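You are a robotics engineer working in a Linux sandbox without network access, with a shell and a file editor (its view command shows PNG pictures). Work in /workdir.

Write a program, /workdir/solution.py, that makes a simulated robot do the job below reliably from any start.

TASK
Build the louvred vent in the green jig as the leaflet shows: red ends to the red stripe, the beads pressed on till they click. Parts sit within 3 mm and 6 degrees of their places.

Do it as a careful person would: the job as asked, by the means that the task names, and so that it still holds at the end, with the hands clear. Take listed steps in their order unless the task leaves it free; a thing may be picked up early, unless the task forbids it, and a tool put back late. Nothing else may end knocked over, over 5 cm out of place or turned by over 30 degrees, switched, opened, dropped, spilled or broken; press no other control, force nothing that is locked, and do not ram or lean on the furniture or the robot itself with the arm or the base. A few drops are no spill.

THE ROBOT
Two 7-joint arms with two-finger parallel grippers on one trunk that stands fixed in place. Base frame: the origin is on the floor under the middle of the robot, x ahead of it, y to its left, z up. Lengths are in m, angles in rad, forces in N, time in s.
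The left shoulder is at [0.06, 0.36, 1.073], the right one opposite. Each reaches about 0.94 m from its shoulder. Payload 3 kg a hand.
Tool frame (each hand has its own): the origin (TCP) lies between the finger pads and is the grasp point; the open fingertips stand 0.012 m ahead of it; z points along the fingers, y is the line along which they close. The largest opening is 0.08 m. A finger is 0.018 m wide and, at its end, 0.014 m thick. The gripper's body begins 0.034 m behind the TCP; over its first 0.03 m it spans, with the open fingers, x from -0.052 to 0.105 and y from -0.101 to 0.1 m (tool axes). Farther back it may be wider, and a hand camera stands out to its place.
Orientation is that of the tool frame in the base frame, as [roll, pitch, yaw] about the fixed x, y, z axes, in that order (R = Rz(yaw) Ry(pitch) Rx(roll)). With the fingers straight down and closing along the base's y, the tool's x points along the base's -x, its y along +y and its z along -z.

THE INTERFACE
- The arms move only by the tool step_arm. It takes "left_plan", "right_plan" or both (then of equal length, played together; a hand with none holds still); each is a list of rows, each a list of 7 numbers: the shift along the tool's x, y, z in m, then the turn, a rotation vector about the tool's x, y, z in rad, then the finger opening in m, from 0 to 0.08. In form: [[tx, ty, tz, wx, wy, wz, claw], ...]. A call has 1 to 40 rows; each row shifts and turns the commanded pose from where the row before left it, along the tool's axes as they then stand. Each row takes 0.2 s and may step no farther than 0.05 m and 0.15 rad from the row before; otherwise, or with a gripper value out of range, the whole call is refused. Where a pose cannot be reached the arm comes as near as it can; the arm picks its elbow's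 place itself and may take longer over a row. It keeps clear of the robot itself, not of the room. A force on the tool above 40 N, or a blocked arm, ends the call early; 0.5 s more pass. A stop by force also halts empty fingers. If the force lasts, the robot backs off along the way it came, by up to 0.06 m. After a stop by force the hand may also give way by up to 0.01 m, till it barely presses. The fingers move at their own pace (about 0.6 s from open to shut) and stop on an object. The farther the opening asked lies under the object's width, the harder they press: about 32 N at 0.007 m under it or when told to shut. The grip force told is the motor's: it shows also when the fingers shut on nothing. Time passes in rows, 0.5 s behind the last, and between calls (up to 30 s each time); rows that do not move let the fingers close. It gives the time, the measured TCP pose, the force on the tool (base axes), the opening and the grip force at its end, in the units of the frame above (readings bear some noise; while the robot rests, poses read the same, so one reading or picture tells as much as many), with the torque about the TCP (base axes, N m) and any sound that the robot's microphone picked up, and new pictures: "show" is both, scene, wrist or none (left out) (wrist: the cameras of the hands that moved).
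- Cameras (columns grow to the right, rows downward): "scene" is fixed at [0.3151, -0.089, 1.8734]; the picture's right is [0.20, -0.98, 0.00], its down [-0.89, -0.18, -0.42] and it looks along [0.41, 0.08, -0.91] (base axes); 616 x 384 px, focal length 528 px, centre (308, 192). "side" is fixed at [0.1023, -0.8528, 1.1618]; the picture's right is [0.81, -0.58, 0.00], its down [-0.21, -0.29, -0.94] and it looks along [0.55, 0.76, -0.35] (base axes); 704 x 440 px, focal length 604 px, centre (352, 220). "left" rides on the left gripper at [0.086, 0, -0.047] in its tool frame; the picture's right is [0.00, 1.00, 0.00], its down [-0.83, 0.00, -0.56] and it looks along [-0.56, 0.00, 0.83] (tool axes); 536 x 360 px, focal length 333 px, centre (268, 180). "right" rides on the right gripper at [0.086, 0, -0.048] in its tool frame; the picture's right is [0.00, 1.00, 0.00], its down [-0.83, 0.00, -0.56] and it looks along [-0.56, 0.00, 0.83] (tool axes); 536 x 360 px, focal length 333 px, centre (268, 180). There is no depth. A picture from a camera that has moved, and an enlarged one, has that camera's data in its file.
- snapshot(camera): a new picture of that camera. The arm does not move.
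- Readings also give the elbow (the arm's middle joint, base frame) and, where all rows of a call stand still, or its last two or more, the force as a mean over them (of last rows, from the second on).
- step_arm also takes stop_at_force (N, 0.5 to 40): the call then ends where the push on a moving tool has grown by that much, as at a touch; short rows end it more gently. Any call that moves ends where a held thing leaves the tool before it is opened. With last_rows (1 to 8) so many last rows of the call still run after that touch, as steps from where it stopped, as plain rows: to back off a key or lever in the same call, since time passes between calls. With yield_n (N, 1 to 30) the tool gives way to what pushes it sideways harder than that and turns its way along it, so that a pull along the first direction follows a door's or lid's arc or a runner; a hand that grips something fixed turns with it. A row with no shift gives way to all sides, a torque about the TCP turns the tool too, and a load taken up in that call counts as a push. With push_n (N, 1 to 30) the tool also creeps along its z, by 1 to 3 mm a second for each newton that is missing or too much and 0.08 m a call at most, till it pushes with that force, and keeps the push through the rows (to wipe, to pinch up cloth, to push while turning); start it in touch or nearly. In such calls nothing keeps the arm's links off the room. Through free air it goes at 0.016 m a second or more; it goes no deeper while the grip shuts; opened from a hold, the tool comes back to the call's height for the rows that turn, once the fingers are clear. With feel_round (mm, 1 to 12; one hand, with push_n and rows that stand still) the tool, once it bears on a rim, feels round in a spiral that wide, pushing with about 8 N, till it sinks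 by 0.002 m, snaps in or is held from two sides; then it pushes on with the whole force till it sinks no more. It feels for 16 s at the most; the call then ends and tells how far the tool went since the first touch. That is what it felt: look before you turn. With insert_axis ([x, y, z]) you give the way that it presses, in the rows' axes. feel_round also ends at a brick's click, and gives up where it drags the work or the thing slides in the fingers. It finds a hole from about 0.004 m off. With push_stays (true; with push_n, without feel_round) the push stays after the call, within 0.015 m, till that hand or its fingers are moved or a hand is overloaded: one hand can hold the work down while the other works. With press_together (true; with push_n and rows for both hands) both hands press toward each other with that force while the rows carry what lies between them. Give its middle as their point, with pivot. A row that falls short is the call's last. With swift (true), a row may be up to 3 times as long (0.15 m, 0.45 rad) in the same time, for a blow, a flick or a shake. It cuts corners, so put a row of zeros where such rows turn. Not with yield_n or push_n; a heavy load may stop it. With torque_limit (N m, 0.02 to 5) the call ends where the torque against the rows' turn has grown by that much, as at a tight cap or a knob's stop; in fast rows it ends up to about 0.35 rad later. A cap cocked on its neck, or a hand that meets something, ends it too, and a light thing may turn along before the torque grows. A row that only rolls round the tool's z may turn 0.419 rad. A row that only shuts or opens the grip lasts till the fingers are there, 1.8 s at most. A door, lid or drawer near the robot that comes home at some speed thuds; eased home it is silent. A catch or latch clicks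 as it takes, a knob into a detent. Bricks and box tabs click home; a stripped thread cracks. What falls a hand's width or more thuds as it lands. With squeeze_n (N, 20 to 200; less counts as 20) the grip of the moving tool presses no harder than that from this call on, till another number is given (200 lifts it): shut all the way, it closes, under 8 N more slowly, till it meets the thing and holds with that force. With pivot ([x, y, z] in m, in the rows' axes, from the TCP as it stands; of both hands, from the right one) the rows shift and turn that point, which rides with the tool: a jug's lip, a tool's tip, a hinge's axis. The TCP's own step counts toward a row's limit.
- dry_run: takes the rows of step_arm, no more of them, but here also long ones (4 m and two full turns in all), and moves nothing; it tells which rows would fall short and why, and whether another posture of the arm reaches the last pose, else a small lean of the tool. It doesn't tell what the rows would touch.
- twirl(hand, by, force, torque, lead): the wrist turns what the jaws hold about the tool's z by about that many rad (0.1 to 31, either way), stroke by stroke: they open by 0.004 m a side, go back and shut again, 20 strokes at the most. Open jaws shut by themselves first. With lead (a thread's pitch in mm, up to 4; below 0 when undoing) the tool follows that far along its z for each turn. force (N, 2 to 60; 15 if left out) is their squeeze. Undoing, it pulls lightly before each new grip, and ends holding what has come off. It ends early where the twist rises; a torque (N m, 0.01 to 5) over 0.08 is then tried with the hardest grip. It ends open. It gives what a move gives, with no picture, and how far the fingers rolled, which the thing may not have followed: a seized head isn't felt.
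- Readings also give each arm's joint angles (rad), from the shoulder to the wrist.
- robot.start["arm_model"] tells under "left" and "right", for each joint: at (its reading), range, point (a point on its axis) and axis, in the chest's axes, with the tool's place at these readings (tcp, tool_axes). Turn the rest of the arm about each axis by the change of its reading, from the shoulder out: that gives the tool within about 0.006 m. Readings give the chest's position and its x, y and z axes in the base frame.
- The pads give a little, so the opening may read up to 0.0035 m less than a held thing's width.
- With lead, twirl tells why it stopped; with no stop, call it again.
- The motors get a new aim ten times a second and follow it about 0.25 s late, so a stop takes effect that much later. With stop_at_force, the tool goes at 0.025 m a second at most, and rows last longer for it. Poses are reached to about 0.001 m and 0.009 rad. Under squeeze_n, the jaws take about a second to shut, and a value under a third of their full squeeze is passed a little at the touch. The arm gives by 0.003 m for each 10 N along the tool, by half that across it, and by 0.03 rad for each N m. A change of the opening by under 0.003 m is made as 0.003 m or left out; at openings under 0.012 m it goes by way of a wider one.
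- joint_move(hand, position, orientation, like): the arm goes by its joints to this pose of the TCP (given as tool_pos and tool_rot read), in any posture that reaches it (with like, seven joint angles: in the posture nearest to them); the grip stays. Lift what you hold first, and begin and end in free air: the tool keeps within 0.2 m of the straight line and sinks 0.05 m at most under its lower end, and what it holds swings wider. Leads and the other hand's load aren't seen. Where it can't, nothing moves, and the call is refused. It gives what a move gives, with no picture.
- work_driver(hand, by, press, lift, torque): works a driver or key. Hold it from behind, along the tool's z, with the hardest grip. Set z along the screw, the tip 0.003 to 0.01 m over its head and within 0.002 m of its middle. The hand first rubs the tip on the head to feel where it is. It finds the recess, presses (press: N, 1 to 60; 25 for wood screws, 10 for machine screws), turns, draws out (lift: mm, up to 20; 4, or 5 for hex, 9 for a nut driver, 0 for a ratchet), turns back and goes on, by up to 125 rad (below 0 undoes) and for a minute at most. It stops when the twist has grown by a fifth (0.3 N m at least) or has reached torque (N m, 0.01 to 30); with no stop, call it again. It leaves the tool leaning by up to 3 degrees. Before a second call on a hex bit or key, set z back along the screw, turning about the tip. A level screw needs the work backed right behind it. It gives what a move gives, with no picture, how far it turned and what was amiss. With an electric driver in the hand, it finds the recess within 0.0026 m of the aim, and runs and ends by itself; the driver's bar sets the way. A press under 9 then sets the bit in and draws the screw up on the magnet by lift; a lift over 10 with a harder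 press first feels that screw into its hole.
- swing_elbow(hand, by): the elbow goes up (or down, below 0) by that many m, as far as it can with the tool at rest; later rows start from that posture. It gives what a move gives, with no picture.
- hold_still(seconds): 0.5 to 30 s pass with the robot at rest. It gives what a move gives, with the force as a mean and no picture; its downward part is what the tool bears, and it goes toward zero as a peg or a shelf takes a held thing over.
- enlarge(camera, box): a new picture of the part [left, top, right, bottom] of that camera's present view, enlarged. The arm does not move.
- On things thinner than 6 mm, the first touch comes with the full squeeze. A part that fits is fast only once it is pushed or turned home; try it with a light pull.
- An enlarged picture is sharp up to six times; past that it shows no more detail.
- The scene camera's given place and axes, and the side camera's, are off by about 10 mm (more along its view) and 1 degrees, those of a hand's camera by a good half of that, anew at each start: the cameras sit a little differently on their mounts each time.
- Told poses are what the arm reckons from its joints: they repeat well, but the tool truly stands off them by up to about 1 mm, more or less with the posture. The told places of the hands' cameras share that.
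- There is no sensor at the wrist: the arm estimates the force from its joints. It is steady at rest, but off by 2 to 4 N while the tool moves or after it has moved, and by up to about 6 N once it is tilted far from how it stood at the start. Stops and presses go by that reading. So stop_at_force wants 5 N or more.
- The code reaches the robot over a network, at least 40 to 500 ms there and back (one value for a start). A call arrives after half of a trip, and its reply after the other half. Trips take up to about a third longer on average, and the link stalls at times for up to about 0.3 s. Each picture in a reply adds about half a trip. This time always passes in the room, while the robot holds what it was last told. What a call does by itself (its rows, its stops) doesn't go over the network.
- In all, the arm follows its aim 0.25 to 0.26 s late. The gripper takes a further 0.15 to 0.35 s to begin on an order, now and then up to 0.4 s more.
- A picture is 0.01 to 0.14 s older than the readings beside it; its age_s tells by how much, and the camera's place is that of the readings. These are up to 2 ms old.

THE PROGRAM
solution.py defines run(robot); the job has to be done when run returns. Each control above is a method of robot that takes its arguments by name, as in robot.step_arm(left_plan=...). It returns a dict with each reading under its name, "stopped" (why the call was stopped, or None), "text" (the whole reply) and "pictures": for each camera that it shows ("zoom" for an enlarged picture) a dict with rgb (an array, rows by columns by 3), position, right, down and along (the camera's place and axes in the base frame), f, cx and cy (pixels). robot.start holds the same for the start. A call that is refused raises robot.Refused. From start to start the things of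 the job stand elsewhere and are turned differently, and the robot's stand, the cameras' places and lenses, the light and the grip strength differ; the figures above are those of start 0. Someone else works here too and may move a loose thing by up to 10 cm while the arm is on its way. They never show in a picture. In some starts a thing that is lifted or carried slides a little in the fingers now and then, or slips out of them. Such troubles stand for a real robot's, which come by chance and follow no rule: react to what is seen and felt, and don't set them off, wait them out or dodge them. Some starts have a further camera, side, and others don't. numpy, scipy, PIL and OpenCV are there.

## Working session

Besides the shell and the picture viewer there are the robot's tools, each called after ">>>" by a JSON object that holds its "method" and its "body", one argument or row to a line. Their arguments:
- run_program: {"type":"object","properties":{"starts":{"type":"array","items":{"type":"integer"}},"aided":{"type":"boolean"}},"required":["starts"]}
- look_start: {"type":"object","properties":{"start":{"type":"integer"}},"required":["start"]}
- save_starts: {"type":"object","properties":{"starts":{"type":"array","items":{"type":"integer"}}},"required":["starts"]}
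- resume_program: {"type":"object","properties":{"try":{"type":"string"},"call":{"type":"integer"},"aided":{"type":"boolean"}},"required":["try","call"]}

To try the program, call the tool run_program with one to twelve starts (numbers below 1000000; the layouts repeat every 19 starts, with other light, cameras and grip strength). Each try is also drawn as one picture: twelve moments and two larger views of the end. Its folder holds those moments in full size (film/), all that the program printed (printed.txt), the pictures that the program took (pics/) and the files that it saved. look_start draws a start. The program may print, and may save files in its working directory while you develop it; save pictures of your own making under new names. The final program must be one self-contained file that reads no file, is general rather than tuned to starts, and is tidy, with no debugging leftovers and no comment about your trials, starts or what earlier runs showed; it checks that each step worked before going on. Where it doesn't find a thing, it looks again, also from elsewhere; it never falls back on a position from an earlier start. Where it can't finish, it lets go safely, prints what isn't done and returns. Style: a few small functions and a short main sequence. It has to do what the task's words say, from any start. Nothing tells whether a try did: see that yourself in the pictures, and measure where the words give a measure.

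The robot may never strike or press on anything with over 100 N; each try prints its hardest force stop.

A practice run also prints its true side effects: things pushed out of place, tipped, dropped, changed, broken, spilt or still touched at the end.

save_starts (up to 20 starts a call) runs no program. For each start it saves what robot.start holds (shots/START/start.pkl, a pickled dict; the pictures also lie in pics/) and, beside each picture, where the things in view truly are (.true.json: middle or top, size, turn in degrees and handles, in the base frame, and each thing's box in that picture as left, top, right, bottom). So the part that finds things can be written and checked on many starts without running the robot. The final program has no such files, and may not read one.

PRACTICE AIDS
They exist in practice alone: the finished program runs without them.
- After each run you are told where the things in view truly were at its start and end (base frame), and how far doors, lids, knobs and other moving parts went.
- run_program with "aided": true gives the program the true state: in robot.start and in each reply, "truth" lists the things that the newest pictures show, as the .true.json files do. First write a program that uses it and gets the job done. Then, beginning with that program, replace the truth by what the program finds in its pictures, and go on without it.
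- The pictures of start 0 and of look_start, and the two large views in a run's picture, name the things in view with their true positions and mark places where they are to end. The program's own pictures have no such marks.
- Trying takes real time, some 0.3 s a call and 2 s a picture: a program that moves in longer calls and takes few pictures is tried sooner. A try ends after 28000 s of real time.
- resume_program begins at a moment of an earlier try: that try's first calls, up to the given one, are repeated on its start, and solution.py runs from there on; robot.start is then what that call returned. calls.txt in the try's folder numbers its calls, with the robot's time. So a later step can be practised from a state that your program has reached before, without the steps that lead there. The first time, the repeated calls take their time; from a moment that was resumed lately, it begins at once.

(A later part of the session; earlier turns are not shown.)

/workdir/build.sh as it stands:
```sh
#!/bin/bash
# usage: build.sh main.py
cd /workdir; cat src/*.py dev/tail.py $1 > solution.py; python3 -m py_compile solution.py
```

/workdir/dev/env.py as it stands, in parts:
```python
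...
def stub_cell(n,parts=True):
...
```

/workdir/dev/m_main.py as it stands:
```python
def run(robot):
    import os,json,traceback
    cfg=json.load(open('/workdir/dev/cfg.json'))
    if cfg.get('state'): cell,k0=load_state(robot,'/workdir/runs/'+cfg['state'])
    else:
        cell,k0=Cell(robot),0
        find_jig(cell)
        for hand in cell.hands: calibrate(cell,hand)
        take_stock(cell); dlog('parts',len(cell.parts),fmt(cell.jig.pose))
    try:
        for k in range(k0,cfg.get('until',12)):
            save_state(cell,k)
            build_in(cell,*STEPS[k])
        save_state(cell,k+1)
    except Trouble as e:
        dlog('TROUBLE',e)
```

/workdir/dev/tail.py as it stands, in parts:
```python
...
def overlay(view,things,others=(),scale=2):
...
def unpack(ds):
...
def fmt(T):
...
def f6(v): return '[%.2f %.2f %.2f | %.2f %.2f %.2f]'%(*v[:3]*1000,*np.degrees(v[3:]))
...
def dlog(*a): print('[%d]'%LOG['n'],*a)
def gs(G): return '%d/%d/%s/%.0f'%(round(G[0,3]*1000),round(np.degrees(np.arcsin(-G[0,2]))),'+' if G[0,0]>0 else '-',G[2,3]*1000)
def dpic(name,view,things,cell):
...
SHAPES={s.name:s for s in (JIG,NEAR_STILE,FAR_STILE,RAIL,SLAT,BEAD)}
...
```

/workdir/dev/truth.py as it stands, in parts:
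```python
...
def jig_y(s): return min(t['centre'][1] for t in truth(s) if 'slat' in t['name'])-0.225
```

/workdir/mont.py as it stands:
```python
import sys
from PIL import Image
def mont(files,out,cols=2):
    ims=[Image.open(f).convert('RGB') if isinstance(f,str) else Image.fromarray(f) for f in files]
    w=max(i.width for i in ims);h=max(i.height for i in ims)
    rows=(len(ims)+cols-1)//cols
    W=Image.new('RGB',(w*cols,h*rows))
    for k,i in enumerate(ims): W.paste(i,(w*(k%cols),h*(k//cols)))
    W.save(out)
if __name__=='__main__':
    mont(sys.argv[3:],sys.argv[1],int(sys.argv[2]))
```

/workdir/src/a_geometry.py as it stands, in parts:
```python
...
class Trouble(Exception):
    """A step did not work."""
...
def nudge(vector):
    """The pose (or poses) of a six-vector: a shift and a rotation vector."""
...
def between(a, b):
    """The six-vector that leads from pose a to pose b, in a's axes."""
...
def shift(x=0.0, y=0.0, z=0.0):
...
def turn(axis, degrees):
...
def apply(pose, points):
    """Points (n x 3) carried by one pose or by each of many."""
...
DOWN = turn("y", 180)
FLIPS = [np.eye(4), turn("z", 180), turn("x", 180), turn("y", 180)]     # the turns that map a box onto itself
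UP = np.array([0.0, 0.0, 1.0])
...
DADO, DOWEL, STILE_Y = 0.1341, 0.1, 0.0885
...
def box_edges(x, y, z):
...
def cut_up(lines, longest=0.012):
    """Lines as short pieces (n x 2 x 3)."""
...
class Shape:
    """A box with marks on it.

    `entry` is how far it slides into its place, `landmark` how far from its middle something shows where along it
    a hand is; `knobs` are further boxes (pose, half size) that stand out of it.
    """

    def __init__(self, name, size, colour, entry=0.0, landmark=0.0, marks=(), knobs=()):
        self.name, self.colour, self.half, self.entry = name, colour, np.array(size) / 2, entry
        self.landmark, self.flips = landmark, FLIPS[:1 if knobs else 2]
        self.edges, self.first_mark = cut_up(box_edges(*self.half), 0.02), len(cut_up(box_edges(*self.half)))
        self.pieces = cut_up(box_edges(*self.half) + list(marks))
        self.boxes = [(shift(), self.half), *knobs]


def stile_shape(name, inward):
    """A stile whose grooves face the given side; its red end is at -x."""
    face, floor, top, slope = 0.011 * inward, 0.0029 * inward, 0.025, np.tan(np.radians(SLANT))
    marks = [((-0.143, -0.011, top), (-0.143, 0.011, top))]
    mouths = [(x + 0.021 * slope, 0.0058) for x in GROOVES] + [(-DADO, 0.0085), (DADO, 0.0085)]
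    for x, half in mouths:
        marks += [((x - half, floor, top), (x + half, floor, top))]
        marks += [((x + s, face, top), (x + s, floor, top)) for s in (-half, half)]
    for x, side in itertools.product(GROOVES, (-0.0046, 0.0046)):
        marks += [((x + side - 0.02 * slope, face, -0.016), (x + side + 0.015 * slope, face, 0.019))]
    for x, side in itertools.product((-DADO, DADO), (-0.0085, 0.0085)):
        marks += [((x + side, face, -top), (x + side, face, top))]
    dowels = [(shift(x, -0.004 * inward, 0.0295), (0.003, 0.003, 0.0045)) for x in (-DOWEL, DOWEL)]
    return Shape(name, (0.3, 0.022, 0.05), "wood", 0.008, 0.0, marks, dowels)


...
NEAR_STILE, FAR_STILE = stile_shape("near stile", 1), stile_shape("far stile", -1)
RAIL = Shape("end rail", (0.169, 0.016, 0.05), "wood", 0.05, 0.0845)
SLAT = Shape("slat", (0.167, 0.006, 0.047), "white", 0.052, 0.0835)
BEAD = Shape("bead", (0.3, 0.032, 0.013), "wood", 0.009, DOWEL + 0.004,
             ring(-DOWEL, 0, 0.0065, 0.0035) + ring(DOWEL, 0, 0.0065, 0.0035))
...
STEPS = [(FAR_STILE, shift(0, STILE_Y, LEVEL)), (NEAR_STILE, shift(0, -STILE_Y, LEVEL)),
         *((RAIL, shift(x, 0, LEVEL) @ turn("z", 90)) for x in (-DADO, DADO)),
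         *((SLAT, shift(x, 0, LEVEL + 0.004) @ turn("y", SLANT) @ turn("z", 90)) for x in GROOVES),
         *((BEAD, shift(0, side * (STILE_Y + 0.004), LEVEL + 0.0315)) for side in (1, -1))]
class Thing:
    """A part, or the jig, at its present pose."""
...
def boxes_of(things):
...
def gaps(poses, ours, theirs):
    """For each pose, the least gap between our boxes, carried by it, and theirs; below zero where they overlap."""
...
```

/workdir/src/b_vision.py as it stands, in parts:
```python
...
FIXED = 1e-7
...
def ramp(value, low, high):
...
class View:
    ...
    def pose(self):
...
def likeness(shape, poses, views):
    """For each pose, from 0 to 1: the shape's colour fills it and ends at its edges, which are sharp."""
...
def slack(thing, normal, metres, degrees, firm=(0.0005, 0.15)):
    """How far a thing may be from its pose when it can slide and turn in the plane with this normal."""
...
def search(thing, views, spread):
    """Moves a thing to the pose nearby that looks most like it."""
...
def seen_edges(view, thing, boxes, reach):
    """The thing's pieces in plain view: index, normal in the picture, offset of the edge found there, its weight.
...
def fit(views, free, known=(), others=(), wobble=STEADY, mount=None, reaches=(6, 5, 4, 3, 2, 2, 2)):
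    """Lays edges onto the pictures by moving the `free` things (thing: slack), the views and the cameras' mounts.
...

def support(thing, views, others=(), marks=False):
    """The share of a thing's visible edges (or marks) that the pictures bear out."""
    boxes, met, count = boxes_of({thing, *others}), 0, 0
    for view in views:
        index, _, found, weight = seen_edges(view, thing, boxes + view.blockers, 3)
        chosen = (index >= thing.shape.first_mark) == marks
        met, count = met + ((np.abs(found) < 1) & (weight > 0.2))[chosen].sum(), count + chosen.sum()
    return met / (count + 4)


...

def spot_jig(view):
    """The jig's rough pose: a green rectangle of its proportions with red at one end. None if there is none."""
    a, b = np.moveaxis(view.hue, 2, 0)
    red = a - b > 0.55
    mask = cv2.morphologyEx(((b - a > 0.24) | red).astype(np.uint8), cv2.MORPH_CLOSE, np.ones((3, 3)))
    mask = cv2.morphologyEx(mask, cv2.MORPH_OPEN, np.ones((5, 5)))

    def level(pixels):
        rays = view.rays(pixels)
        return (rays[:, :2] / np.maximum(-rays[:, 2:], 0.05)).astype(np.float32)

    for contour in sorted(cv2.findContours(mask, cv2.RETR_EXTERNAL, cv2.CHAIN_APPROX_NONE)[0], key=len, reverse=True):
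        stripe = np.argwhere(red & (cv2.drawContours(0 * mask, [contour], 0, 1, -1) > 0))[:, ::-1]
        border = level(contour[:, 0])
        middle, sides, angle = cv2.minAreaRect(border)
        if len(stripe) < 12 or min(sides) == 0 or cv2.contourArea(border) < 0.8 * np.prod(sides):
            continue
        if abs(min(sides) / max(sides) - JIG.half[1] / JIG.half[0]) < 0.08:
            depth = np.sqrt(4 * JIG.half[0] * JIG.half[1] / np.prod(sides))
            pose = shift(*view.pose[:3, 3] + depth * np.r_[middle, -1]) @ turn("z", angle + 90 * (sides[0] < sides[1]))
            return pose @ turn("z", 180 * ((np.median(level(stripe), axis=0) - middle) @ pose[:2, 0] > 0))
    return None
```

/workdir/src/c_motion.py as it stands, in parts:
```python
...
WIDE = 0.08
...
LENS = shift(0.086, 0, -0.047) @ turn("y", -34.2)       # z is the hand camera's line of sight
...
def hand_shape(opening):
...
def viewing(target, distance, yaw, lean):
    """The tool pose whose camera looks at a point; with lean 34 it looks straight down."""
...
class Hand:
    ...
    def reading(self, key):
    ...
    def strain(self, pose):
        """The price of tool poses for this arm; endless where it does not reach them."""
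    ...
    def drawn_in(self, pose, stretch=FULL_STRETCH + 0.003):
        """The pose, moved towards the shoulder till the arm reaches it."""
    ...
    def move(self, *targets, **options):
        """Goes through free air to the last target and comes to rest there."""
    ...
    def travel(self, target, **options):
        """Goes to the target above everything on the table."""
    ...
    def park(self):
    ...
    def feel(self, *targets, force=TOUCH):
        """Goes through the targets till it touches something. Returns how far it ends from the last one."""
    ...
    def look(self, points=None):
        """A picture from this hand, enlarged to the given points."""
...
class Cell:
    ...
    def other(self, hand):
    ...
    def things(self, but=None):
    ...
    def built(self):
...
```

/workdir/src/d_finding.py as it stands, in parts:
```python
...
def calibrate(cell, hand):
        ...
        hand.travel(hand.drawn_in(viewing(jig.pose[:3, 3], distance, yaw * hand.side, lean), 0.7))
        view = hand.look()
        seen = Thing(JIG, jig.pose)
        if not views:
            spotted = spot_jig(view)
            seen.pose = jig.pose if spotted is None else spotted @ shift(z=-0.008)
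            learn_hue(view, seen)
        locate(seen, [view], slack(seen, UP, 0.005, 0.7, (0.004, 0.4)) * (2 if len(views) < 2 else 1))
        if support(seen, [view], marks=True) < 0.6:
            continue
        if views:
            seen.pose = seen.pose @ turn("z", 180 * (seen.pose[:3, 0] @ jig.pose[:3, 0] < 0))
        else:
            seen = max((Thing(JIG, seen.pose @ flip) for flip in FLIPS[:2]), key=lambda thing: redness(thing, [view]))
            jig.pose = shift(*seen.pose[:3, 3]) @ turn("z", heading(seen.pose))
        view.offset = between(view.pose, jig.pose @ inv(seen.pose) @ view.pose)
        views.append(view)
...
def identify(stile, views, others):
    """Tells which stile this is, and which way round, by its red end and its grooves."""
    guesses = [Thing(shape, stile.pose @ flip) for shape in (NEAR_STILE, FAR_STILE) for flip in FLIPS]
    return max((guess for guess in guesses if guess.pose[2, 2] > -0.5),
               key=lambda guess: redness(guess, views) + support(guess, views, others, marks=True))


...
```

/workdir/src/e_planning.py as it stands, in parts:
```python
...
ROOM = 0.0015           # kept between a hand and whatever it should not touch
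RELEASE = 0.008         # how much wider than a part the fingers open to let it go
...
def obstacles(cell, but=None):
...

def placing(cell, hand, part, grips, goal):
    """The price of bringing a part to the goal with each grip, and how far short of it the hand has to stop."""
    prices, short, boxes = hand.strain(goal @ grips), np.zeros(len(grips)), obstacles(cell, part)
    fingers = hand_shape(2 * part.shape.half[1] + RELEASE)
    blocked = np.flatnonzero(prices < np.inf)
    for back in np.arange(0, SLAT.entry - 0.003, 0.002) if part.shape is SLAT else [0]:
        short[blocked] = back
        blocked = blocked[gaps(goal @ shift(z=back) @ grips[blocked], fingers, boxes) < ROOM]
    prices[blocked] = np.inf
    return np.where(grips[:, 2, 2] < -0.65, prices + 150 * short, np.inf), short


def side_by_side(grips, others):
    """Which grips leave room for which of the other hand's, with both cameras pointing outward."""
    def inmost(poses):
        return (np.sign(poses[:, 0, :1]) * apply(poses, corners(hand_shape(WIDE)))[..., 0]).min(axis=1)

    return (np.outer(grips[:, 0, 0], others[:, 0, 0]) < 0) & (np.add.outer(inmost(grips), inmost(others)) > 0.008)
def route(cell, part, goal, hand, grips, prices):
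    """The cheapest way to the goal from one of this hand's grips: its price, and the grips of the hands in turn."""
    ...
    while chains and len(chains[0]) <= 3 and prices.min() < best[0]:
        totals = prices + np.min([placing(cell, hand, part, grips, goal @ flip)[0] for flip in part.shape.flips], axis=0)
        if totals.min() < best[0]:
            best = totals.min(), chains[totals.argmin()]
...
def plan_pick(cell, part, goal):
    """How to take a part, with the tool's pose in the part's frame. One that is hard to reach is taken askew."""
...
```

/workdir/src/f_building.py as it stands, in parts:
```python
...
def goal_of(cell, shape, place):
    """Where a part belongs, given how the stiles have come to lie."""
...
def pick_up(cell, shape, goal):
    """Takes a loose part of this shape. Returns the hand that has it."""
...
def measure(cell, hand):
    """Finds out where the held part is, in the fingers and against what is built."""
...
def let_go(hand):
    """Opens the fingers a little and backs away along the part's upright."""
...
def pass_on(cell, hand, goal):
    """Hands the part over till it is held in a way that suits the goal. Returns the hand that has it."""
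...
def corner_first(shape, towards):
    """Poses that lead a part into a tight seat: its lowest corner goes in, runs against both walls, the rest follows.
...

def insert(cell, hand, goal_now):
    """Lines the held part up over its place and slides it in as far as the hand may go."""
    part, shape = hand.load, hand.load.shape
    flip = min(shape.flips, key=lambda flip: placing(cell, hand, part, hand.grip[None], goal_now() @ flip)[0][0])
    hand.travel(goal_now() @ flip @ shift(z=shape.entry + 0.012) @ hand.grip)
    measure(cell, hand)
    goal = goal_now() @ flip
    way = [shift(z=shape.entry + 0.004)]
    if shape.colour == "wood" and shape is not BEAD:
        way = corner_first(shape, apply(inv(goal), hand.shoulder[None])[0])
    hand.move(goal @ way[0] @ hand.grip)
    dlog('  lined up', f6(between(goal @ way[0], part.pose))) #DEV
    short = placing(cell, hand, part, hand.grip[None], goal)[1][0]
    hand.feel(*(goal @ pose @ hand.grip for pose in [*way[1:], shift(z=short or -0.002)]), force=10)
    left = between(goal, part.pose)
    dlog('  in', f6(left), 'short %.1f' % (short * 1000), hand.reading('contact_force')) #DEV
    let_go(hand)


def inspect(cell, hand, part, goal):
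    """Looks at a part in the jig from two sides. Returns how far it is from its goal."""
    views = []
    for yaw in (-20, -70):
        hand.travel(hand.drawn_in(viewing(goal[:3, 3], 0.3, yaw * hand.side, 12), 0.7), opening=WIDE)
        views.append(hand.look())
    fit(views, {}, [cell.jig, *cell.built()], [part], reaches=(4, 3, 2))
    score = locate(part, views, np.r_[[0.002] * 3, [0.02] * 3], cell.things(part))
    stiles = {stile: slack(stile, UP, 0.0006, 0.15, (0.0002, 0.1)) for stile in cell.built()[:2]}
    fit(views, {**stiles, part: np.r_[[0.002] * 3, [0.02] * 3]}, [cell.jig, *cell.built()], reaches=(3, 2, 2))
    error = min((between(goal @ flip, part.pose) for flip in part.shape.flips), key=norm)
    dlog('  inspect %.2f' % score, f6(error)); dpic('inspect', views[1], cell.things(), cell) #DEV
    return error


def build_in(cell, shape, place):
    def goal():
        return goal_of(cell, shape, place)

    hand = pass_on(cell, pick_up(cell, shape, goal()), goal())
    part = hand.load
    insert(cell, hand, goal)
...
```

View /workdir/t_a.png

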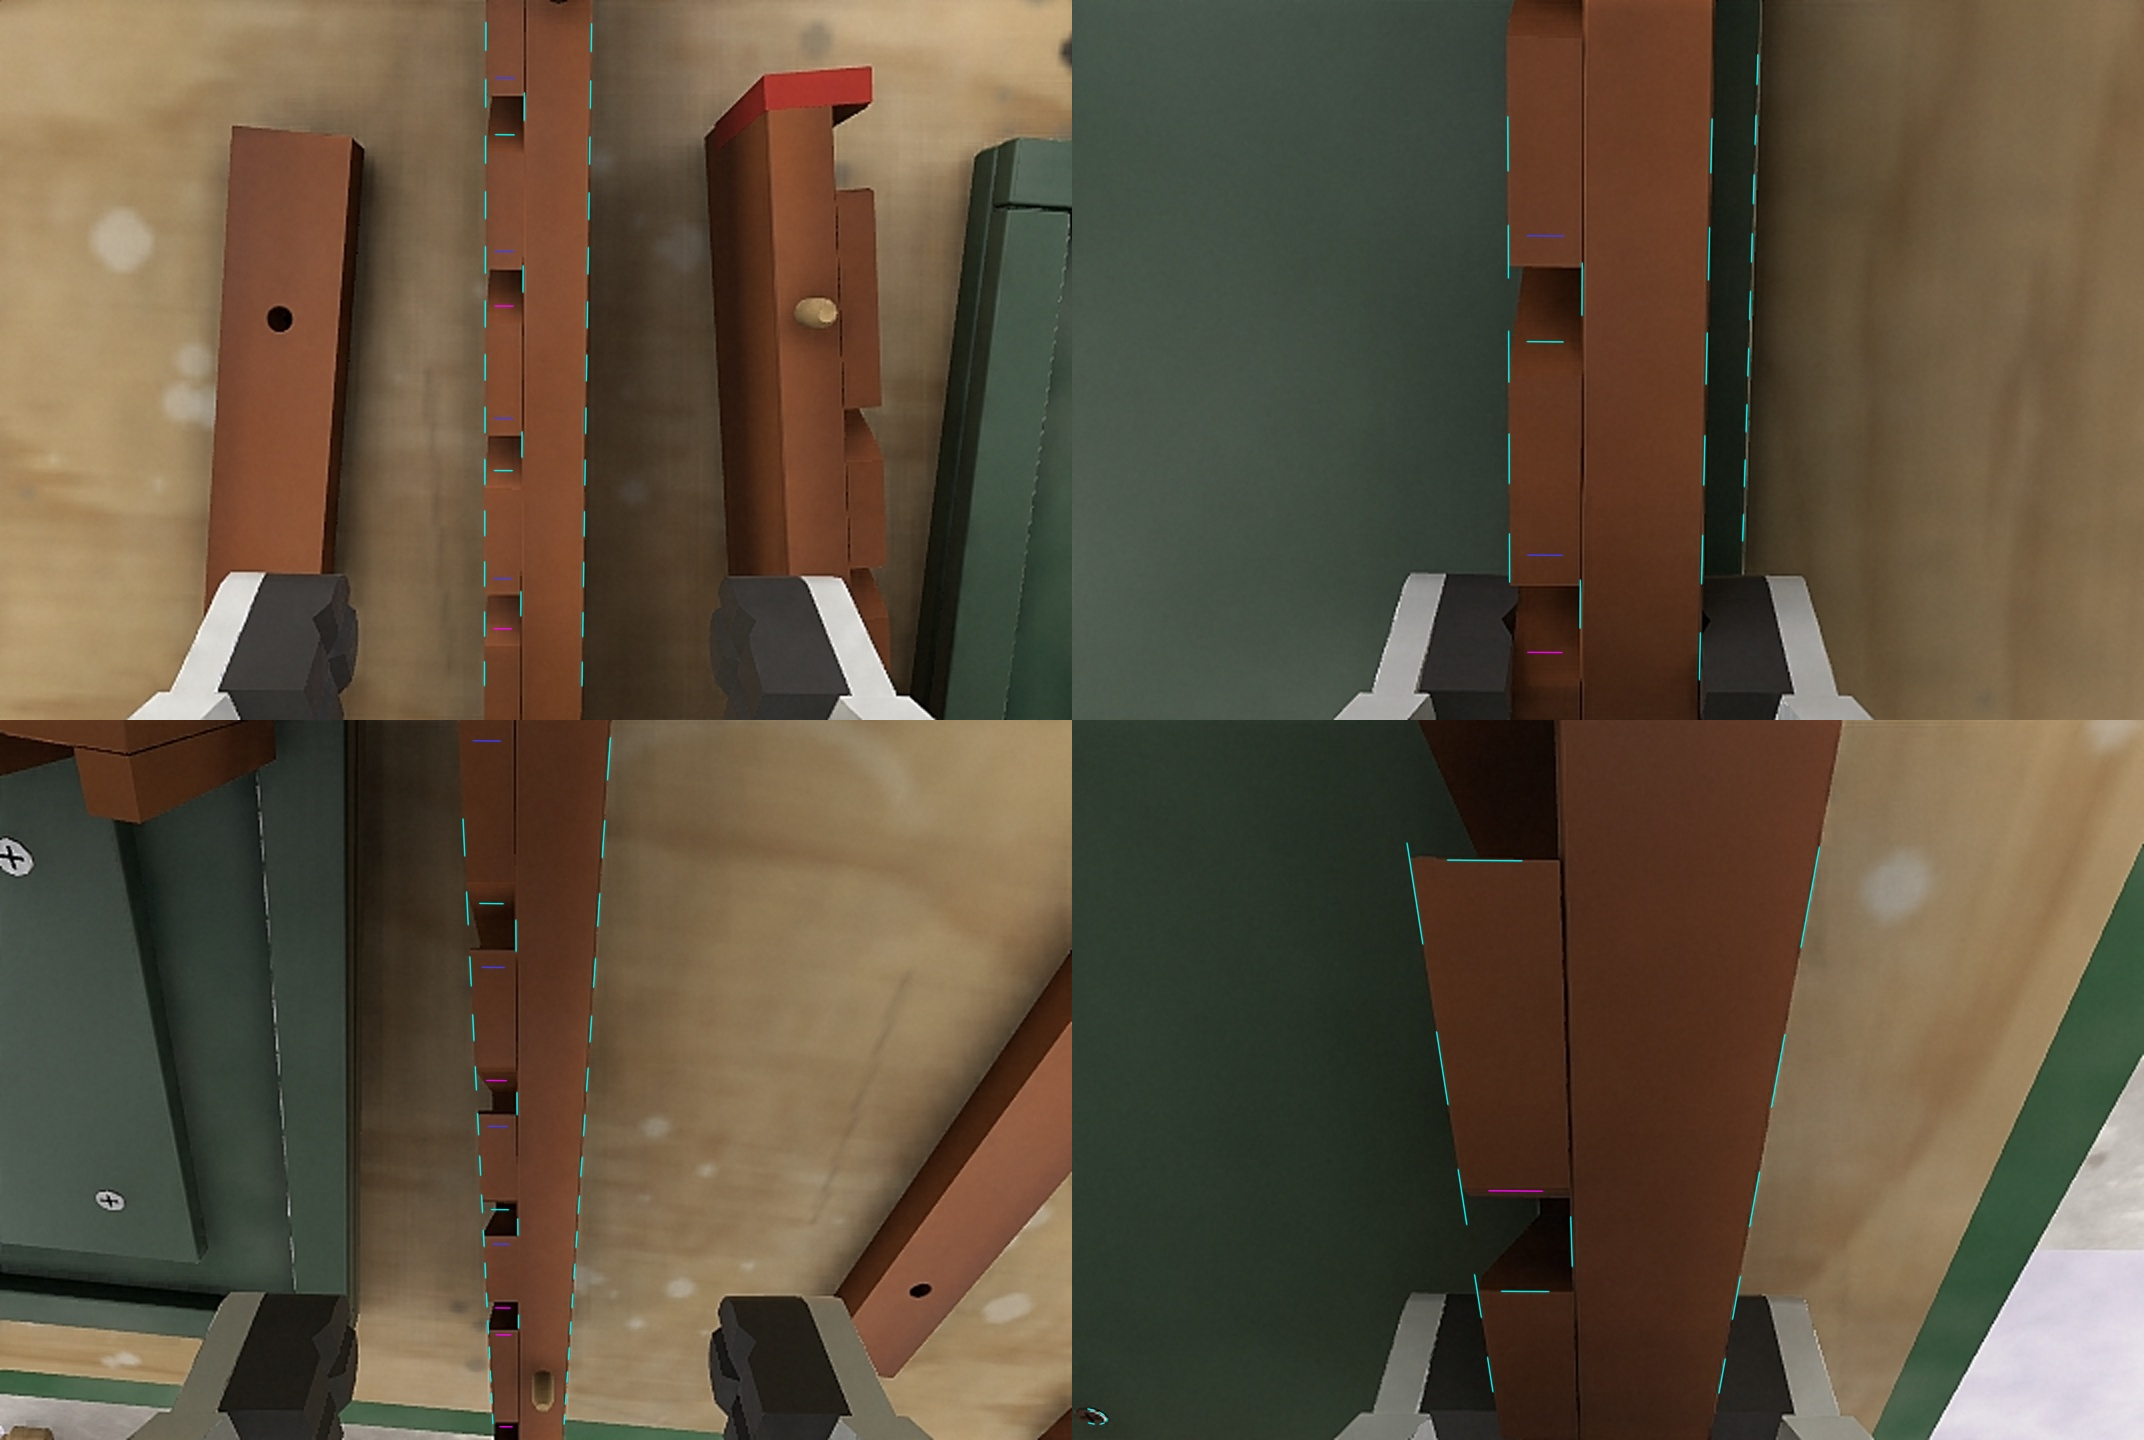

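```bash
cd /workdir; python3 - <<'E'
import re
p='src/a_geometry.py'; s=open(p).read()
s=s.replace('''        self.edges, self.first_mark = cut_up(box_edges(*self.half), 0.02), len(cut_up(box_edges(*self.half)))
        self.pieces = cut_up(box_edges(*self.half) + list(marks))
''','''        self.edges, self.pieces = cut_up(box_edges(*self.half), 0.02), cut_up(box_edges(*self.half) + list(marks))
        marked = np.arange(len(self.pieces)) >= len(cut_up(box_edges(*self.half)))
        self.kinds = {"edges": ~marked, "marks": marked, "across": np.ptp(self.pieces[..., 1:], axis=1).any(axis=1)}
''')
open(p,'w').write(s)
p='src/b_vision.py'; s=open(p).read()
a=s.index('def support('); b=s.index('def spot_jig')
s=s[:a]+'''def support(thing, views, others=(), kind="edges", faint=0.2):
    """The share of a thing's visible pieces of one kind that the pictures bear out; `faint` edges count in full."""
    boxes, met, count = boxes_of({thing, *others}), 0, 0
    for view in views:
        index, _, found, weight = seen_edges(view, thing, boxes + view.blockers, 3)
        chosen = thing.shape.kinds[kind][index]
        met, count = met + ((np.abs(found) < 1) * ramp(weight, 0.15, faint))[chosen].sum(), count + chosen.sum()
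    return met / (count + 4)


def sweep(thing, views, reach, others):
    """Slides a thing along its length to where the edges across it fit best. Returns how far."""
    ways = np.arange(-reach, reach, 0.0007)
    scores = [support(Thing(thing.shape, thing.pose @ shift(way)), views, others, "across", 1) for way in ways]
    way = ways[(scores * (1 - 0.3 * (ways / reach) ** 2) + 0.03 * (np.abs(ways) < 0.0005)).argmax()]
    thing.pose = thing.pose @ shift(way)
    return abs(way)


def locate(thing, views, spread, others=()):
    """Fits a thing where it is expected and where a search leads, and keeps the better. Returns the support."""
    expected, results = thing.pose, []
    for wide in (False, True):
        thing.pose = expected
        if wide:
            search(thing, views, spread)
        fit(views, {thing: spread}, others=others, wobble=FIXED)
        if len(views) < 3 and sweep(thing, views, 4 * spread[0], others) > 0.0007:
            fit(views, {thing: spread}, others=others, wobble=FIXED, reaches=(3, 2, 2))
        score = support(thing, views, others)
        results.append((score + support(thing, views, others, "across", 1) / 2, score, thing.pose))
        if score > 0.75 and likeness(thing.shape, thing.pose[None], views)[0] > 0.55:
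            break
    _, score, thing.pose = max(results, key=lambda result: result[0])
    return score


'''+s[b:]
open(p,'w').write(s)
p='src/d_finding.py'; s=open(p).read()
s=s.replace('support(seen, [view], marks=True)','support(seen, [view], kind="marks")').replace('support(guess, views, others, marks=True)','support(guess, views, others, "marks")')
open(p,'w').write(s)
E
cat > t.py <<'E'
exec(open('dev/env.py').read())
def load(f):
    D=pickle.load(open(f,'rb')); v=unpack([D['view']])[0]
    th=[]
    for n,p,b in D['things']:
        th.append(Thing(SHAPES[n],p)); th[-1].built_in=b
    return v,th
ims=[]
for f in sorted(glob.glob('runs/014_start1/d*_measure.pkl')+glob.glob('runs/014_start1/d*_pick.pkl')+glob.glob('runs/011_start1/d*_measure.pkl')):
    v,th=load(f)
    tool=v.told@inv(LENS@turn('z',90))
    p=min((t for t in th[1:] if not t.built_in),key=lambda t:norm(t.pose[:3,3]-(tool[:3,3]-(0.07*UP if 'pick' in f else 0))))
    p0=p.pose; o=[]
    t0=time.time()
    for dx in (0,-0.004,0.004,0.008):
        p.pose=p0@shift(dx)
        if 'pick' in f: sc=locate(p,[v],slack(p,UP,0.003,1,(0.002,0.15)),[t for t in th if t is not p])
        else: sc=locate(p,[v],slack(p,tool[:3,1],0.003,2,(0.0005,0.2)))
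        o.append('%.2f/%.2f x%.1f z%.1f'%(sc,support(p,[v],(),'across',1),*between(p0,p.pose)[[0,2]]*1000))
        if dx==0: ims.append(overlay(v,[p],th,1))
    print(f[5:],p.shape.name,o,'%.1fs'%(time.time()-t0))
mont(ims,'t_a.png',4)
E
python3 t.py
```

```text
011_start1/d002_measure.pkl far stile ['0.71/0.50 x-0.2 z1.1', '0.71/0.50 x-0.1 z1.1', '0.71/0.50 x-0.1 z1.2', '0.71/0.50 x-0.1 z1.2'] 0.6s
011_start1/d003_measure.pkl far stile ['0.71/0.50 x-0.2 z1.2', '0.71/0.50 x-0.2 z1.3', '0.71/0.50 x-0.1 z1.2', '0.71/0.50 x-0.2 z1.3'] 0.5s
011_start1/d006_measure.pkl near stile ['0.71/0.43 x2.3 z0.3', '0.71/0.43 x2.4 z0.2', '0.71/0.43 x2.4 z0.2', '0.71/0.29 x2.4 z0.3'] 0.5s
011_start1/d007_measure.pkl near stile ['0.71/0.43 x2.0 z-0.1', '0.71/0.29 x2.1 z-0.1', '0.71/0.43 x2.1 z-0.2', '0.71/0.29 x5.1 z-0.6'] 0.5s
011_start1/d010_measure.pkl end rail ['0.81/0.72 x-0.7 z0.3', '0.85/0.78 x-0.7 z0.3', '0.85/0.78 x-0.7 z0.4', '0.85/0.78 x-0.6 z0.5'] 0.4s
011_start1/d011_measure.pkl end rail ['0.85/0.78 x-0.3 z0.1', '0.81/0.72 x-0.3 z0.5', '0.81/0.72 x-0.1 z0.7', '0.85/0.78 x-0.3 z0.5'] 0.4s
011_start1/d014_measure.pkl end rail ['0.75/0.71 x-0.0 z-1.4', '0.75/0.71 x0.1 z-2.5', '0.75/0.71 x0.0 z-1.5', '0.75/0.71 x0.0 z-1.1'] 0.3s
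014_start1/d001_pick.pkl far stile ['0.77/0.53 x3.9 z-0.1', '0.77/0.53 x3.8 z-0.0', '0.77/0.55 x3.7 z0.1', '0.77/0.54 x3.8 z0.0'] 0.7s
014_start1/d002_measure.pkl far stile ['0.75/0.52 x3.5 z0.1', '0.75/0.52 x3.5 z0.1', '0.75/0.53 x3.6 z0.7', '0.75/0.52 x3.7 z0.6'] 0.5s
014_start1/d004_pick.pkl near stile ['0.89/0.54 x2.5 z-0.2', '0.89/0.62 x3.1 z0.2', '0.89/0.62 x3.4 z0.5', '0.89/0.62 x3.0 z0.1'] 0.3s
014_start1/d005_measure.pkl near stile ['0.71/0.43 x0.1 z0.1', '0.71/0.43 x0.1 z-0.0', '0.71/0.43 x0.4 z-0.3', '0.71/0.43 x0.5 z-0.5'] 0.5s
014_start1/d007_pick.pkl end rail ['0.90/0.60 x-0.1 z-0.1', '0.88/0.57 x0.6 z-0.1', '0.86/0.50 x0.5 z-0.3', '0.88/0.57 x0.6 z-0.4'] 0.2s
014_start1/d008_measure.pkl end rail ['0.85/0.78 x-0.0 z0.6', '0.85/0.78 x-0.0 z0.7', '0.81/0.72 x-0.1 z0.8', '0.85/0.78 x0.1 z0.7'] 0.4s
014_start1/d010_pick.pkl end rail ['0.91/0.78 x-0.2 z-0.3', '0.91/0.78 x-0.1 z-0.1', '0.91/0.78 x-0.1 z-0.3', '0.91/0.78 x-0.1 z-0.2'] 0.2s
014_start1/d011_measure.pkl end rail ['0.80/0.78 x0.2 z0.6', '0.80/0.78 x0.1 z0.4', '0.80/0.78 x0.4 z1.0', '0.80/0.78 x0.2 z0.9'] 0.1s
014_start1/d013_pick.pkl slat ['0.86/0.60 x0.7 z-0.3', '0.88/0.53 x0.3 z3.7', '0.86/0.60 x0.7 z-0.2', '0.83/0.53 x0.2 z4.9'] 0.2s
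014_start1/d014_measure.pkl slat ['0.82/0.71 x-0.4 z0.4', '0.82/0.71 x-0.3 z0.5', '0.82/0.71 x-0.4 z0.3', '0.82/0.71 x-0.3 z0.4'] 0.1s
014_start1/d016_pick.pkl slat ['0.89/0.70 x-0.0 z-0.1', '0.89/0.70 x-0.2 z-0.0', '0.90/0.68 x-0.1 z2.4', '0.90/0.71 x-0.4 z3.7'] 0.2s
014_start1/d017_measure.pkl slat ['0.78/0.71 x-0.4 z0.3', '0.78/0.71 x-0.3 z-0.1', '0.78/0.71 x-0.3 z0.0', '0.78/0.71 x-0.3 z0.1'] 0.3s
```

```bash
cd /workdir; python3 - <<'E'
p='src/e_planning.py'; s=open(p).read()
a=s.index('def placing('); b=s.index('def side_by_side')
s=s[:a]+'''def seatings(shape):
    """The ways a part may lie as it goes in, each with how far short of its place the hand may let go of it.

    A slat can be started a little steeper than its grooves, which lifts the hand over the end rail.
    """
    if shape is not SLAT:
        return [(flip, [0]) for flip in shape.flips]
    steeper = shift(z=-0.016) @ turn("x", -5) @ shift(z=0.016)
    return [(tilt @ flip, np.arange(least, 0.037, 0.002))
            for tilt, least in ((shift(), 0), (steeper, 0.026)) for flip in shape.flips]


def placing(cell, hand, part, grips, goal):
    """For each grip: the price of bringing the part to the goal, its seating, and how far short the hand stops."""
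    boxes, fingers, ways = obstacles(cell, part), hand_shape(2 * part.shape.half[1] + RELEASE), []
    for seating, backs in seatings(part.shape):
        short, blocked = np.zeros(len(grips)), np.flatnonzero(grips[:, 2, 2] < -0.65)
        for back in backs:
            short[blocked], poses = back, goal @ shift(z=back) @ seating @ grips[blocked]
            able = hand.strain(poses) < np.inf
            able[able] = gaps(poses[able], fingers, boxes) > ROOM
            blocked = blocked[~able]
        prices = hand.strain(goal @ nudge(np.outer(short, np.eye(6)[2])) @ seating @ grips) + 150 * short
        prices[blocked] = prices[grips[:, 2, 2] >= -0.65] = np.inf
        ways.append((prices, np.tile(seating, (len(grips), 1, 1)), short))
    best = np.argmin([prices for prices, _, _ in ways], axis=0), np.arange(len(grips))
    return [np.array(column)[best] for column in zip(*ways)]


'''+s[b:]
s=s.replace('''        totals = prices + np.min([placing(cell, hand, part, grips, goal @ flip)[0] for flip in part.shape.flips], axis=0)
''','''        totals = prices + placing(cell, hand, part, grips, goal)[0]
''')
s+='''

def plan_push(cell, part, spot):
    """The hand and tool pose whose shut fingertips best push on a spot, against the spot's z."""
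    poses = np.array([shift(*spot[:3, 3]) @ turn("z", yaw) @ turn("y", lean) @ DOWN @ shift(z=-0.012)
                      for yaw, lean in itertools.product(range(0, 360, 15), range(-40, 41, 10))])
    clear = gaps(poses, hand_shape(0), obstacles(cell, part)) > -ROOM
    prices = [np.where(clear, hand.strain(poses) + 12 * (1 + poses[:, :3, 2] @ spot[:3, 2]), np.inf)
              for hand in cell.hands]
    if np.min(prices) == np.inf:
        raise Trouble(f"no hand can push on the {part.shape.name}")
    side, index = np.unravel_index(np.argmin(prices), np.shape(prices))
    return cell.hands[side], poses[index]
'''
open(p,'w').write(s)
E
cat > t.py <<'E'
exec(open('dev/env.py').read())
for s in map(int,sys.argv[1:]):
    c=stub_cell(s); t0=time.time(); print('layout',s,'jy %.2f'%jig_y(s))
    for shape,place in STEPS:
        goal=goal_of(c,shape,place)
        loose=sorted((p for p in c.parts if p.shape is shape and not p.built_in),key=lambda p:-p.pose[1,3])
        picks=[k for k in (plan_pick(c,p,goal) for p in loose[:2]) if k]
        if not picks: print('  NO PLAN',shape.name); part=loose[0]
        else:
            k=min(picks,key=lambda k:k.skew); part=k.part
            _,chain=route(c,part,goal,k.hand,k.grip[None],np.zeros(1))
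            h=k.hand if len(chain)%2 else c.other(k.hand)
            pr,se,sh=placing(c,h,part,chain[-1][None],goal)
            o=''
            if shape is SLAT:
                hh,P=plan_push(c,part,goal@shift(z=shape.half[2])); o='push %s %s'%(hh.name,fmt(P))
            if shape is BEAD:
                for x in (-DOWEL,DOWEL):
                    hh,P=plan_push(c,part,goal@shift(x,0,shape.half[2])); o+=' push %s %s'%(hh.name,fmt(P))
            print('  %-10s %-5s skew %2.0f price %.1f'%(shape.name,k.hand.name,k.skew,k.price),[gs(g) for g in chain],'short %.0f tilt %.0f'%(sh[0]*1000,np.degrees(np.arccos(se[0][2,2]))),o)
        part.pose=goal; part.built_in=True
    print('  %.1fs'%(time.time()-t0))
E
python3 t.py 0 1 2; python3 -c "
exec(open('dev/env.py').read())
print([round(jig_y(s),2) for s in range(19)])"
```

```text
layout 0 jy 0.05
  far stile  right skew  0 price 5.9 ['50/0/+/17', '-75/0/-/17'] short 0 tilt 0 
  near stile right skew  0 price 0.4 ['12/0/+/17'] short 0 tilt 0 
  end rail   left  skew  0 price 0.4 ['12/0/+/17'] short 0 tilt 0 
  end rail   left  skew  0 price 4.3 ['62/20/+/29'] short 0 tilt 0 
  slat       left  skew  0 price 0.6 ['-12/0/-/20'] short 0 tilt 0 push right [710.0 117.2 788.2 | 180.00 40.00 -90.00]
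  slat       left  skew  0 price 0.8 ['-12/0/-/20'] short 0 tilt 0 push right [710.0 81.2 788.2 | 180.00 40.00 -90.00]
  slat       left  skew  0 price 4.8 ['-12/10/-/22'] short 26 tilt 5 push right [710.0 46.9 789.4 | -180.00 30.00 -90.00]
  slat       left  skew  0 price 6.4 ['-25/-10/-/27'] short 34 tilt 5 push right [710.0 10.9 789.4 | -180.00 30.00 -90.00]
  slat       left  skew  0 price 4.7 ['-38/-10/-/27'] short 18 tilt 0 push right [710.0 -26.8 788.2 | 180.00 40.00 -90.00]
  slat       left  skew  0 price 6.6 ['-12/30/-/28'] short 30 tilt 5 push right [710.0 -62.8 788.2 | 180.00 40.00 -90.00]
  bead       right skew  0 price 3.3 ['-88/-10/-/10'] short 0 tilt 0  push left [803.0 150.0 807.0 | 180.00 0.00 120.00] push right [801.2 -51.0 806.8 | 180.00 10.00 -150.00]
  bead       right skew  0 price 0.6 ['-38/0/-/8'] short 0 tilt 0  push right [617.0 150.0 807.0 | 180.00 0.00 -90.00] push right [617.0 -50.0 807.0 | 180.00 0.00 -105.00]
  5.9s
layout 1 jy 0.00
  far stile  right skew  0 price 2.2 ['12/30/-/20'] short 0 tilt 0 
  near stile right skew  0 price 0.6 ['0/0/+/17'] short 0 tilt 0 
  end rail   left  skew  0 price 0.4 ['12/0/+/17'] short 0 tilt 0 
  end rail   left  skew  0 price 1.7 ['50/0/+/17'] short 0 tilt 0 
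  slat       left  skew  0 price 0.8 ['-25/0/-/20'] short 0 tilt 0 push right [710.0 67.2 788.2 | 180.00 40.00 -90.00]
  slat       left  skew  0 price 1.2 ['-12/-10/-/27'] short 0 tilt 0 push right [710.0 31.2 788.2 | 180.00 40.00 -90.00]
  slat       left  skew  0 price 5.1 ['-12/20/-/18'] short 26 tilt 5 push right [710.0 -3.1 789.4 | -180.00 30.00 -90.00]
  slat       left  skew  0 price 7.1 ['-38/-10/-/27'] short 34 tilt 5 push right [710.0 -39.1 789.4 | -180.00 30.00 -90.00]
  slat       left  skew  0 price 6.2 ['-12/30/-/28'] short 26 tilt 5 push right [710.0 -76.8 788.2 | 180.00 40.00 -90.00]
  slat       right skew  0 price 6.5 ['-38/-10/-/27'] short 30 tilt 5 push right [710.0 -112.8 788.2 | 180.00 40.00 -90.00]
  bead       right skew  0 price 1.7 ['-38/-10/-/10'] short 0 tilt 0  push left [801.2 101.0 806.8 | 180.00 10.00 150.00] push right [801.2 -101.0 806.8 | 180.00 10.00 -150.00]
  bead       right skew  0 price 0.6 ['38/0/+/8'] short 0 tilt 0  push left [617.0 100.0 807.0 | 180.00 0.00 105.00] push right [617.0 -100.0 807.0 | 180.00 0.00 -105.00]
  5.6s
layout 2 jy -0.15
  far stile  right skew  0 price 0.9 ['12/0/+/17'] short 0 tilt 0 
  near stile right skew  0 price 0.6 ['-12/0/+/17'] short 0 tilt 0 
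  end rail   left  skew  0 price 0.3 ['12/0/+/17'] short 0 tilt 0 
  end rail   left  skew 10 price 6.3 ['-75/0/-/17', '50/0/+/17'] short 0 tilt 0 
  slat       left  skew  0 price 4.3 ['-12/40/-/28'] short 12 tilt 0 push right [710.0 -82.8 788.2 | 180.00 40.00 -90.00]
  slat       right skew  0 price 1.8 ['-38/-10/-/27'] short 0 tilt 0 push right [710.0 -118.8 788.2 | 180.00 40.00 -90.00]
  slat       right skew  0 price 5.2 ['-25/-10/-/27'] short 26 tilt 5 push right [710.0 -153.1 789.4 | -180.00 30.00 -90.00]
  slat       right skew  0 price 6.0 ['-25/0/-/26'] short 32 tilt 5 push right [710.0 -189.1 789.4 | -180.00 30.00 -90.00]
  slat       right skew  0 price 3.5 ['-12/0/-/26'] short 16 tilt 0 push right [710.0 -226.8 788.2 | 180.00 40.00 -90.00]
  slat       right skew  0 price 5.4 ['-12/0/-/26'] short 30 tilt 5 push right [710.0 -262.8 788.2 | 180.00 40.00 -90.00]
  bead       right skew  0 price 0.7 ['-38/0/-/8'] short 0 tilt 0  push right [801.2 -51.0 806.8 | 180.00 10.00 -150.00] push right [803.0 -250.0 807.0 | -180.00 0.00 -120.00]
  bead       right skew  0 price 0.6 ['38/0/+/8'] short 0 tilt 0  push right [617.0 -50.0 807.0 | 180.00 0.00 -105.00] push right [617.0 -250.0 807.0 | -180.00 0.00 -120.00]
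  7.0s
[0.05, 0.0, -0.15, -0.05, -0.1, -0.05, -0.15, -0.05, 0.0, 0.0, -0.05, -0.05, -0.05, -0.05, 0.0, -0.15, 0.0, 0.05, 0.05]
```

```bash
cd /workdir; python3 - <<'E'
p='src/f_building.py'; s=open(p).read()
a=s.index('def insert(')
s=s[:a]+'''def insert(cell, hand, goal_now):
    """Lines the held part up over its place, slides it in as far as the hand may go and lets go of it."""
    part, shape = hand.load, hand.load.shape
    _, seating, short = (column[0] for column in placing(cell, hand, part, hand.grip[None], goal_now()))
    hand.travel(goal_now() @ shift(z=shape.entry + 0.012) @ seating @ hand.grip)
    for _ in range(3):
        measure(cell, hand)
        goal, way = goal_now(), [shift(z=shape.entry + 0.004)]
        if shape not in (SLAT, BEAD):
            way = corner_first(shape, apply(inv(goal), hand.shoulder[None])[0])
        way = [goal @ pose @ seating @ hand.grip for pose in [*way, shift(z=short or -0.002)]]
        hand.move(way[0])
        dlog('  lined up', f6(between(way[0] @ inv(hand.grip), part.pose))) #DEV
        hand.feel(*way[1:], force=10)
        dlog('  in', f6(between(goal @ seating, part.pose)), 'short %.1f' % (short * 1000), hand.reading('contact_force')) #DEV
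        if (inv(goal) @ part.pose)[2, 3] < shape.started:
            return let_go(hand)
        hand.move(shift(*0.012 * goal[:3, 2]) @ goal @ shift(z=shape.entry) @ inv(goal) @ way[-1], pace=0.008)
    raise Trouble(f"the {shape.name} does not go in")


def push(cell, part, goal, force, along=0.0):
    """Pushes on the part's top with shut fingertips. Returns the hand that did."""
    hand, pose = plan_push(cell, part, goal @ shift(along, 0, part.shape.half[2]))
    up, proud = goal[:3, 2], (inv(goal) @ part.pose)[2, 3]
    cell.other(hand).park()
    hand.travel(shift(*(proud + 0.015) * up) @ pose, opening=0)
    hand.feel(shift(*-0.0004 * force * up) @ pose, force=force)
    dlog('  pushed', hand.name, 'from %.1f' % (proud * 1000), 'to %.1f' % ((hand.pose - pose)[:3, 3] @ up * 1000), hand.reading('contact_force')) #DEV
    part.pose = goal @ shift(z=max(0, (hand.pose - pose)[:3, 3] @ up))
    hand.move(shift(*0.04 * up) @ pose, pace=0.02)
    return hand


def inspect(cell, hand, part, goal):
    """Looks at a part in the jig from two sides. Returns how far it is from its goal."""
    views = []
    for yaw in (-20, -70):
        hand.travel(hand.drawn_in(viewing(goal[:3, 3], 0.3, yaw * hand.side, 12), 0.7), opening=WIDE)
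        views.append(hand.look())
    fit(views, {}, [cell.jig, *cell.built()], [part], reaches=(4, 3, 2))
    score = locate(part, views, np.r_[[0.002] * 3, [0.02] * 3], cell.things(part))
    stiles = {stile: slack(stile, UP, 0.0006, 0.15, (0.0002, 0.1)) for stile in cell.built()[:2]}
    fit(views, {**stiles, part: np.r_[[0.002] * 3, [0.02] * 3]}, [cell.jig, *cell.built()], reaches=(3, 2, 2))
    error = min((between(goal @ flip, part.pose) for flip in part.shape.flips), key=norm)
    dlog('  inspect %.2f' % score, f6(error)); dpic('inspect', views[1], cell.things(), cell) #DEV
    return error


def build_in(cell, shape, place):
    def goal():
        return goal_of(cell, shape, place)

    hand = pass_on(cell, pick_up(cell, shape, goal()), goal())
    part = hand.load
    insert(cell, hand, goal)
    if shape is SLAT and (inv(goal()) @ part.pose)[2, 3] > 0.008:
        hand = push(cell, part, goal(), 8)
    inspect(cell, hand, part, goal())
    if shape is BEAD:
        for along in (-DOWEL, DOWEL):
            hand = push(cell, part, goal(), 30, along)
        inspect(cell, hand, part, goal())
    part.built_in = True
    cell.parts = [each for each in cell.parts if each is not part] + [part]
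'''
open(p,'w').write(s)
p='src/a_geometry.py'; s=open(p).read()
s=s.replace('''    `entry` is how far it slides into its place, `landmark` how far from its middle something shows where along it
    a hand is; `knobs` are further boxes (pose, half size) that stand out of it.
''','''    It slides into its place from the height `entry` and is surely in line below the height `started`. `landmark` is
    how far from its middle something shows where along it a hand is; `knobs` are boxes that stand out of it.
''')
s=s.replace('''colour, entry=0.0, landmark=0.0, marks=(), knobs=()):
        self.name, self.colour, self.half, self.entry = name, colour, np.array(size) / 2, entry
        self.landmark, self.flips = landmark, FLIPS[:1 if knobs else 2]
''','''colour, entry=0.0, started=0.0, landmark=0.0, marks=(), knobs=()):
        self.name, self.colour, self.half = name, colour, np.array(size) / 2
        self.entry, self.started, self.landmark, self.flips = entry, started, landmark, FLIPS[:1 if knobs else 2]
''')
s=s.replace('"wood", 0.008, 0.0, marks, dowels)','"wood", 0.008, 0.003, 0.0, marks, dowels)')
s=s.replace('"wood", 0.05, 0.0845)','"wood", 0.05, 0.03, 0.0845)').replace('"white", 0.052, 0.0835)','"white", 0.052, 0.041, 0.0835)').replace('"wood", 0.009, DOWEL + 0.004,','"wood", 0.009, 0.006, DOWEL + 0.004,')
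open(p,'w').write(s)
E
echo '{"until":12}' > dev/cfg.json; ./build.sh dev/m_main.py
```

```text
(no output)
```

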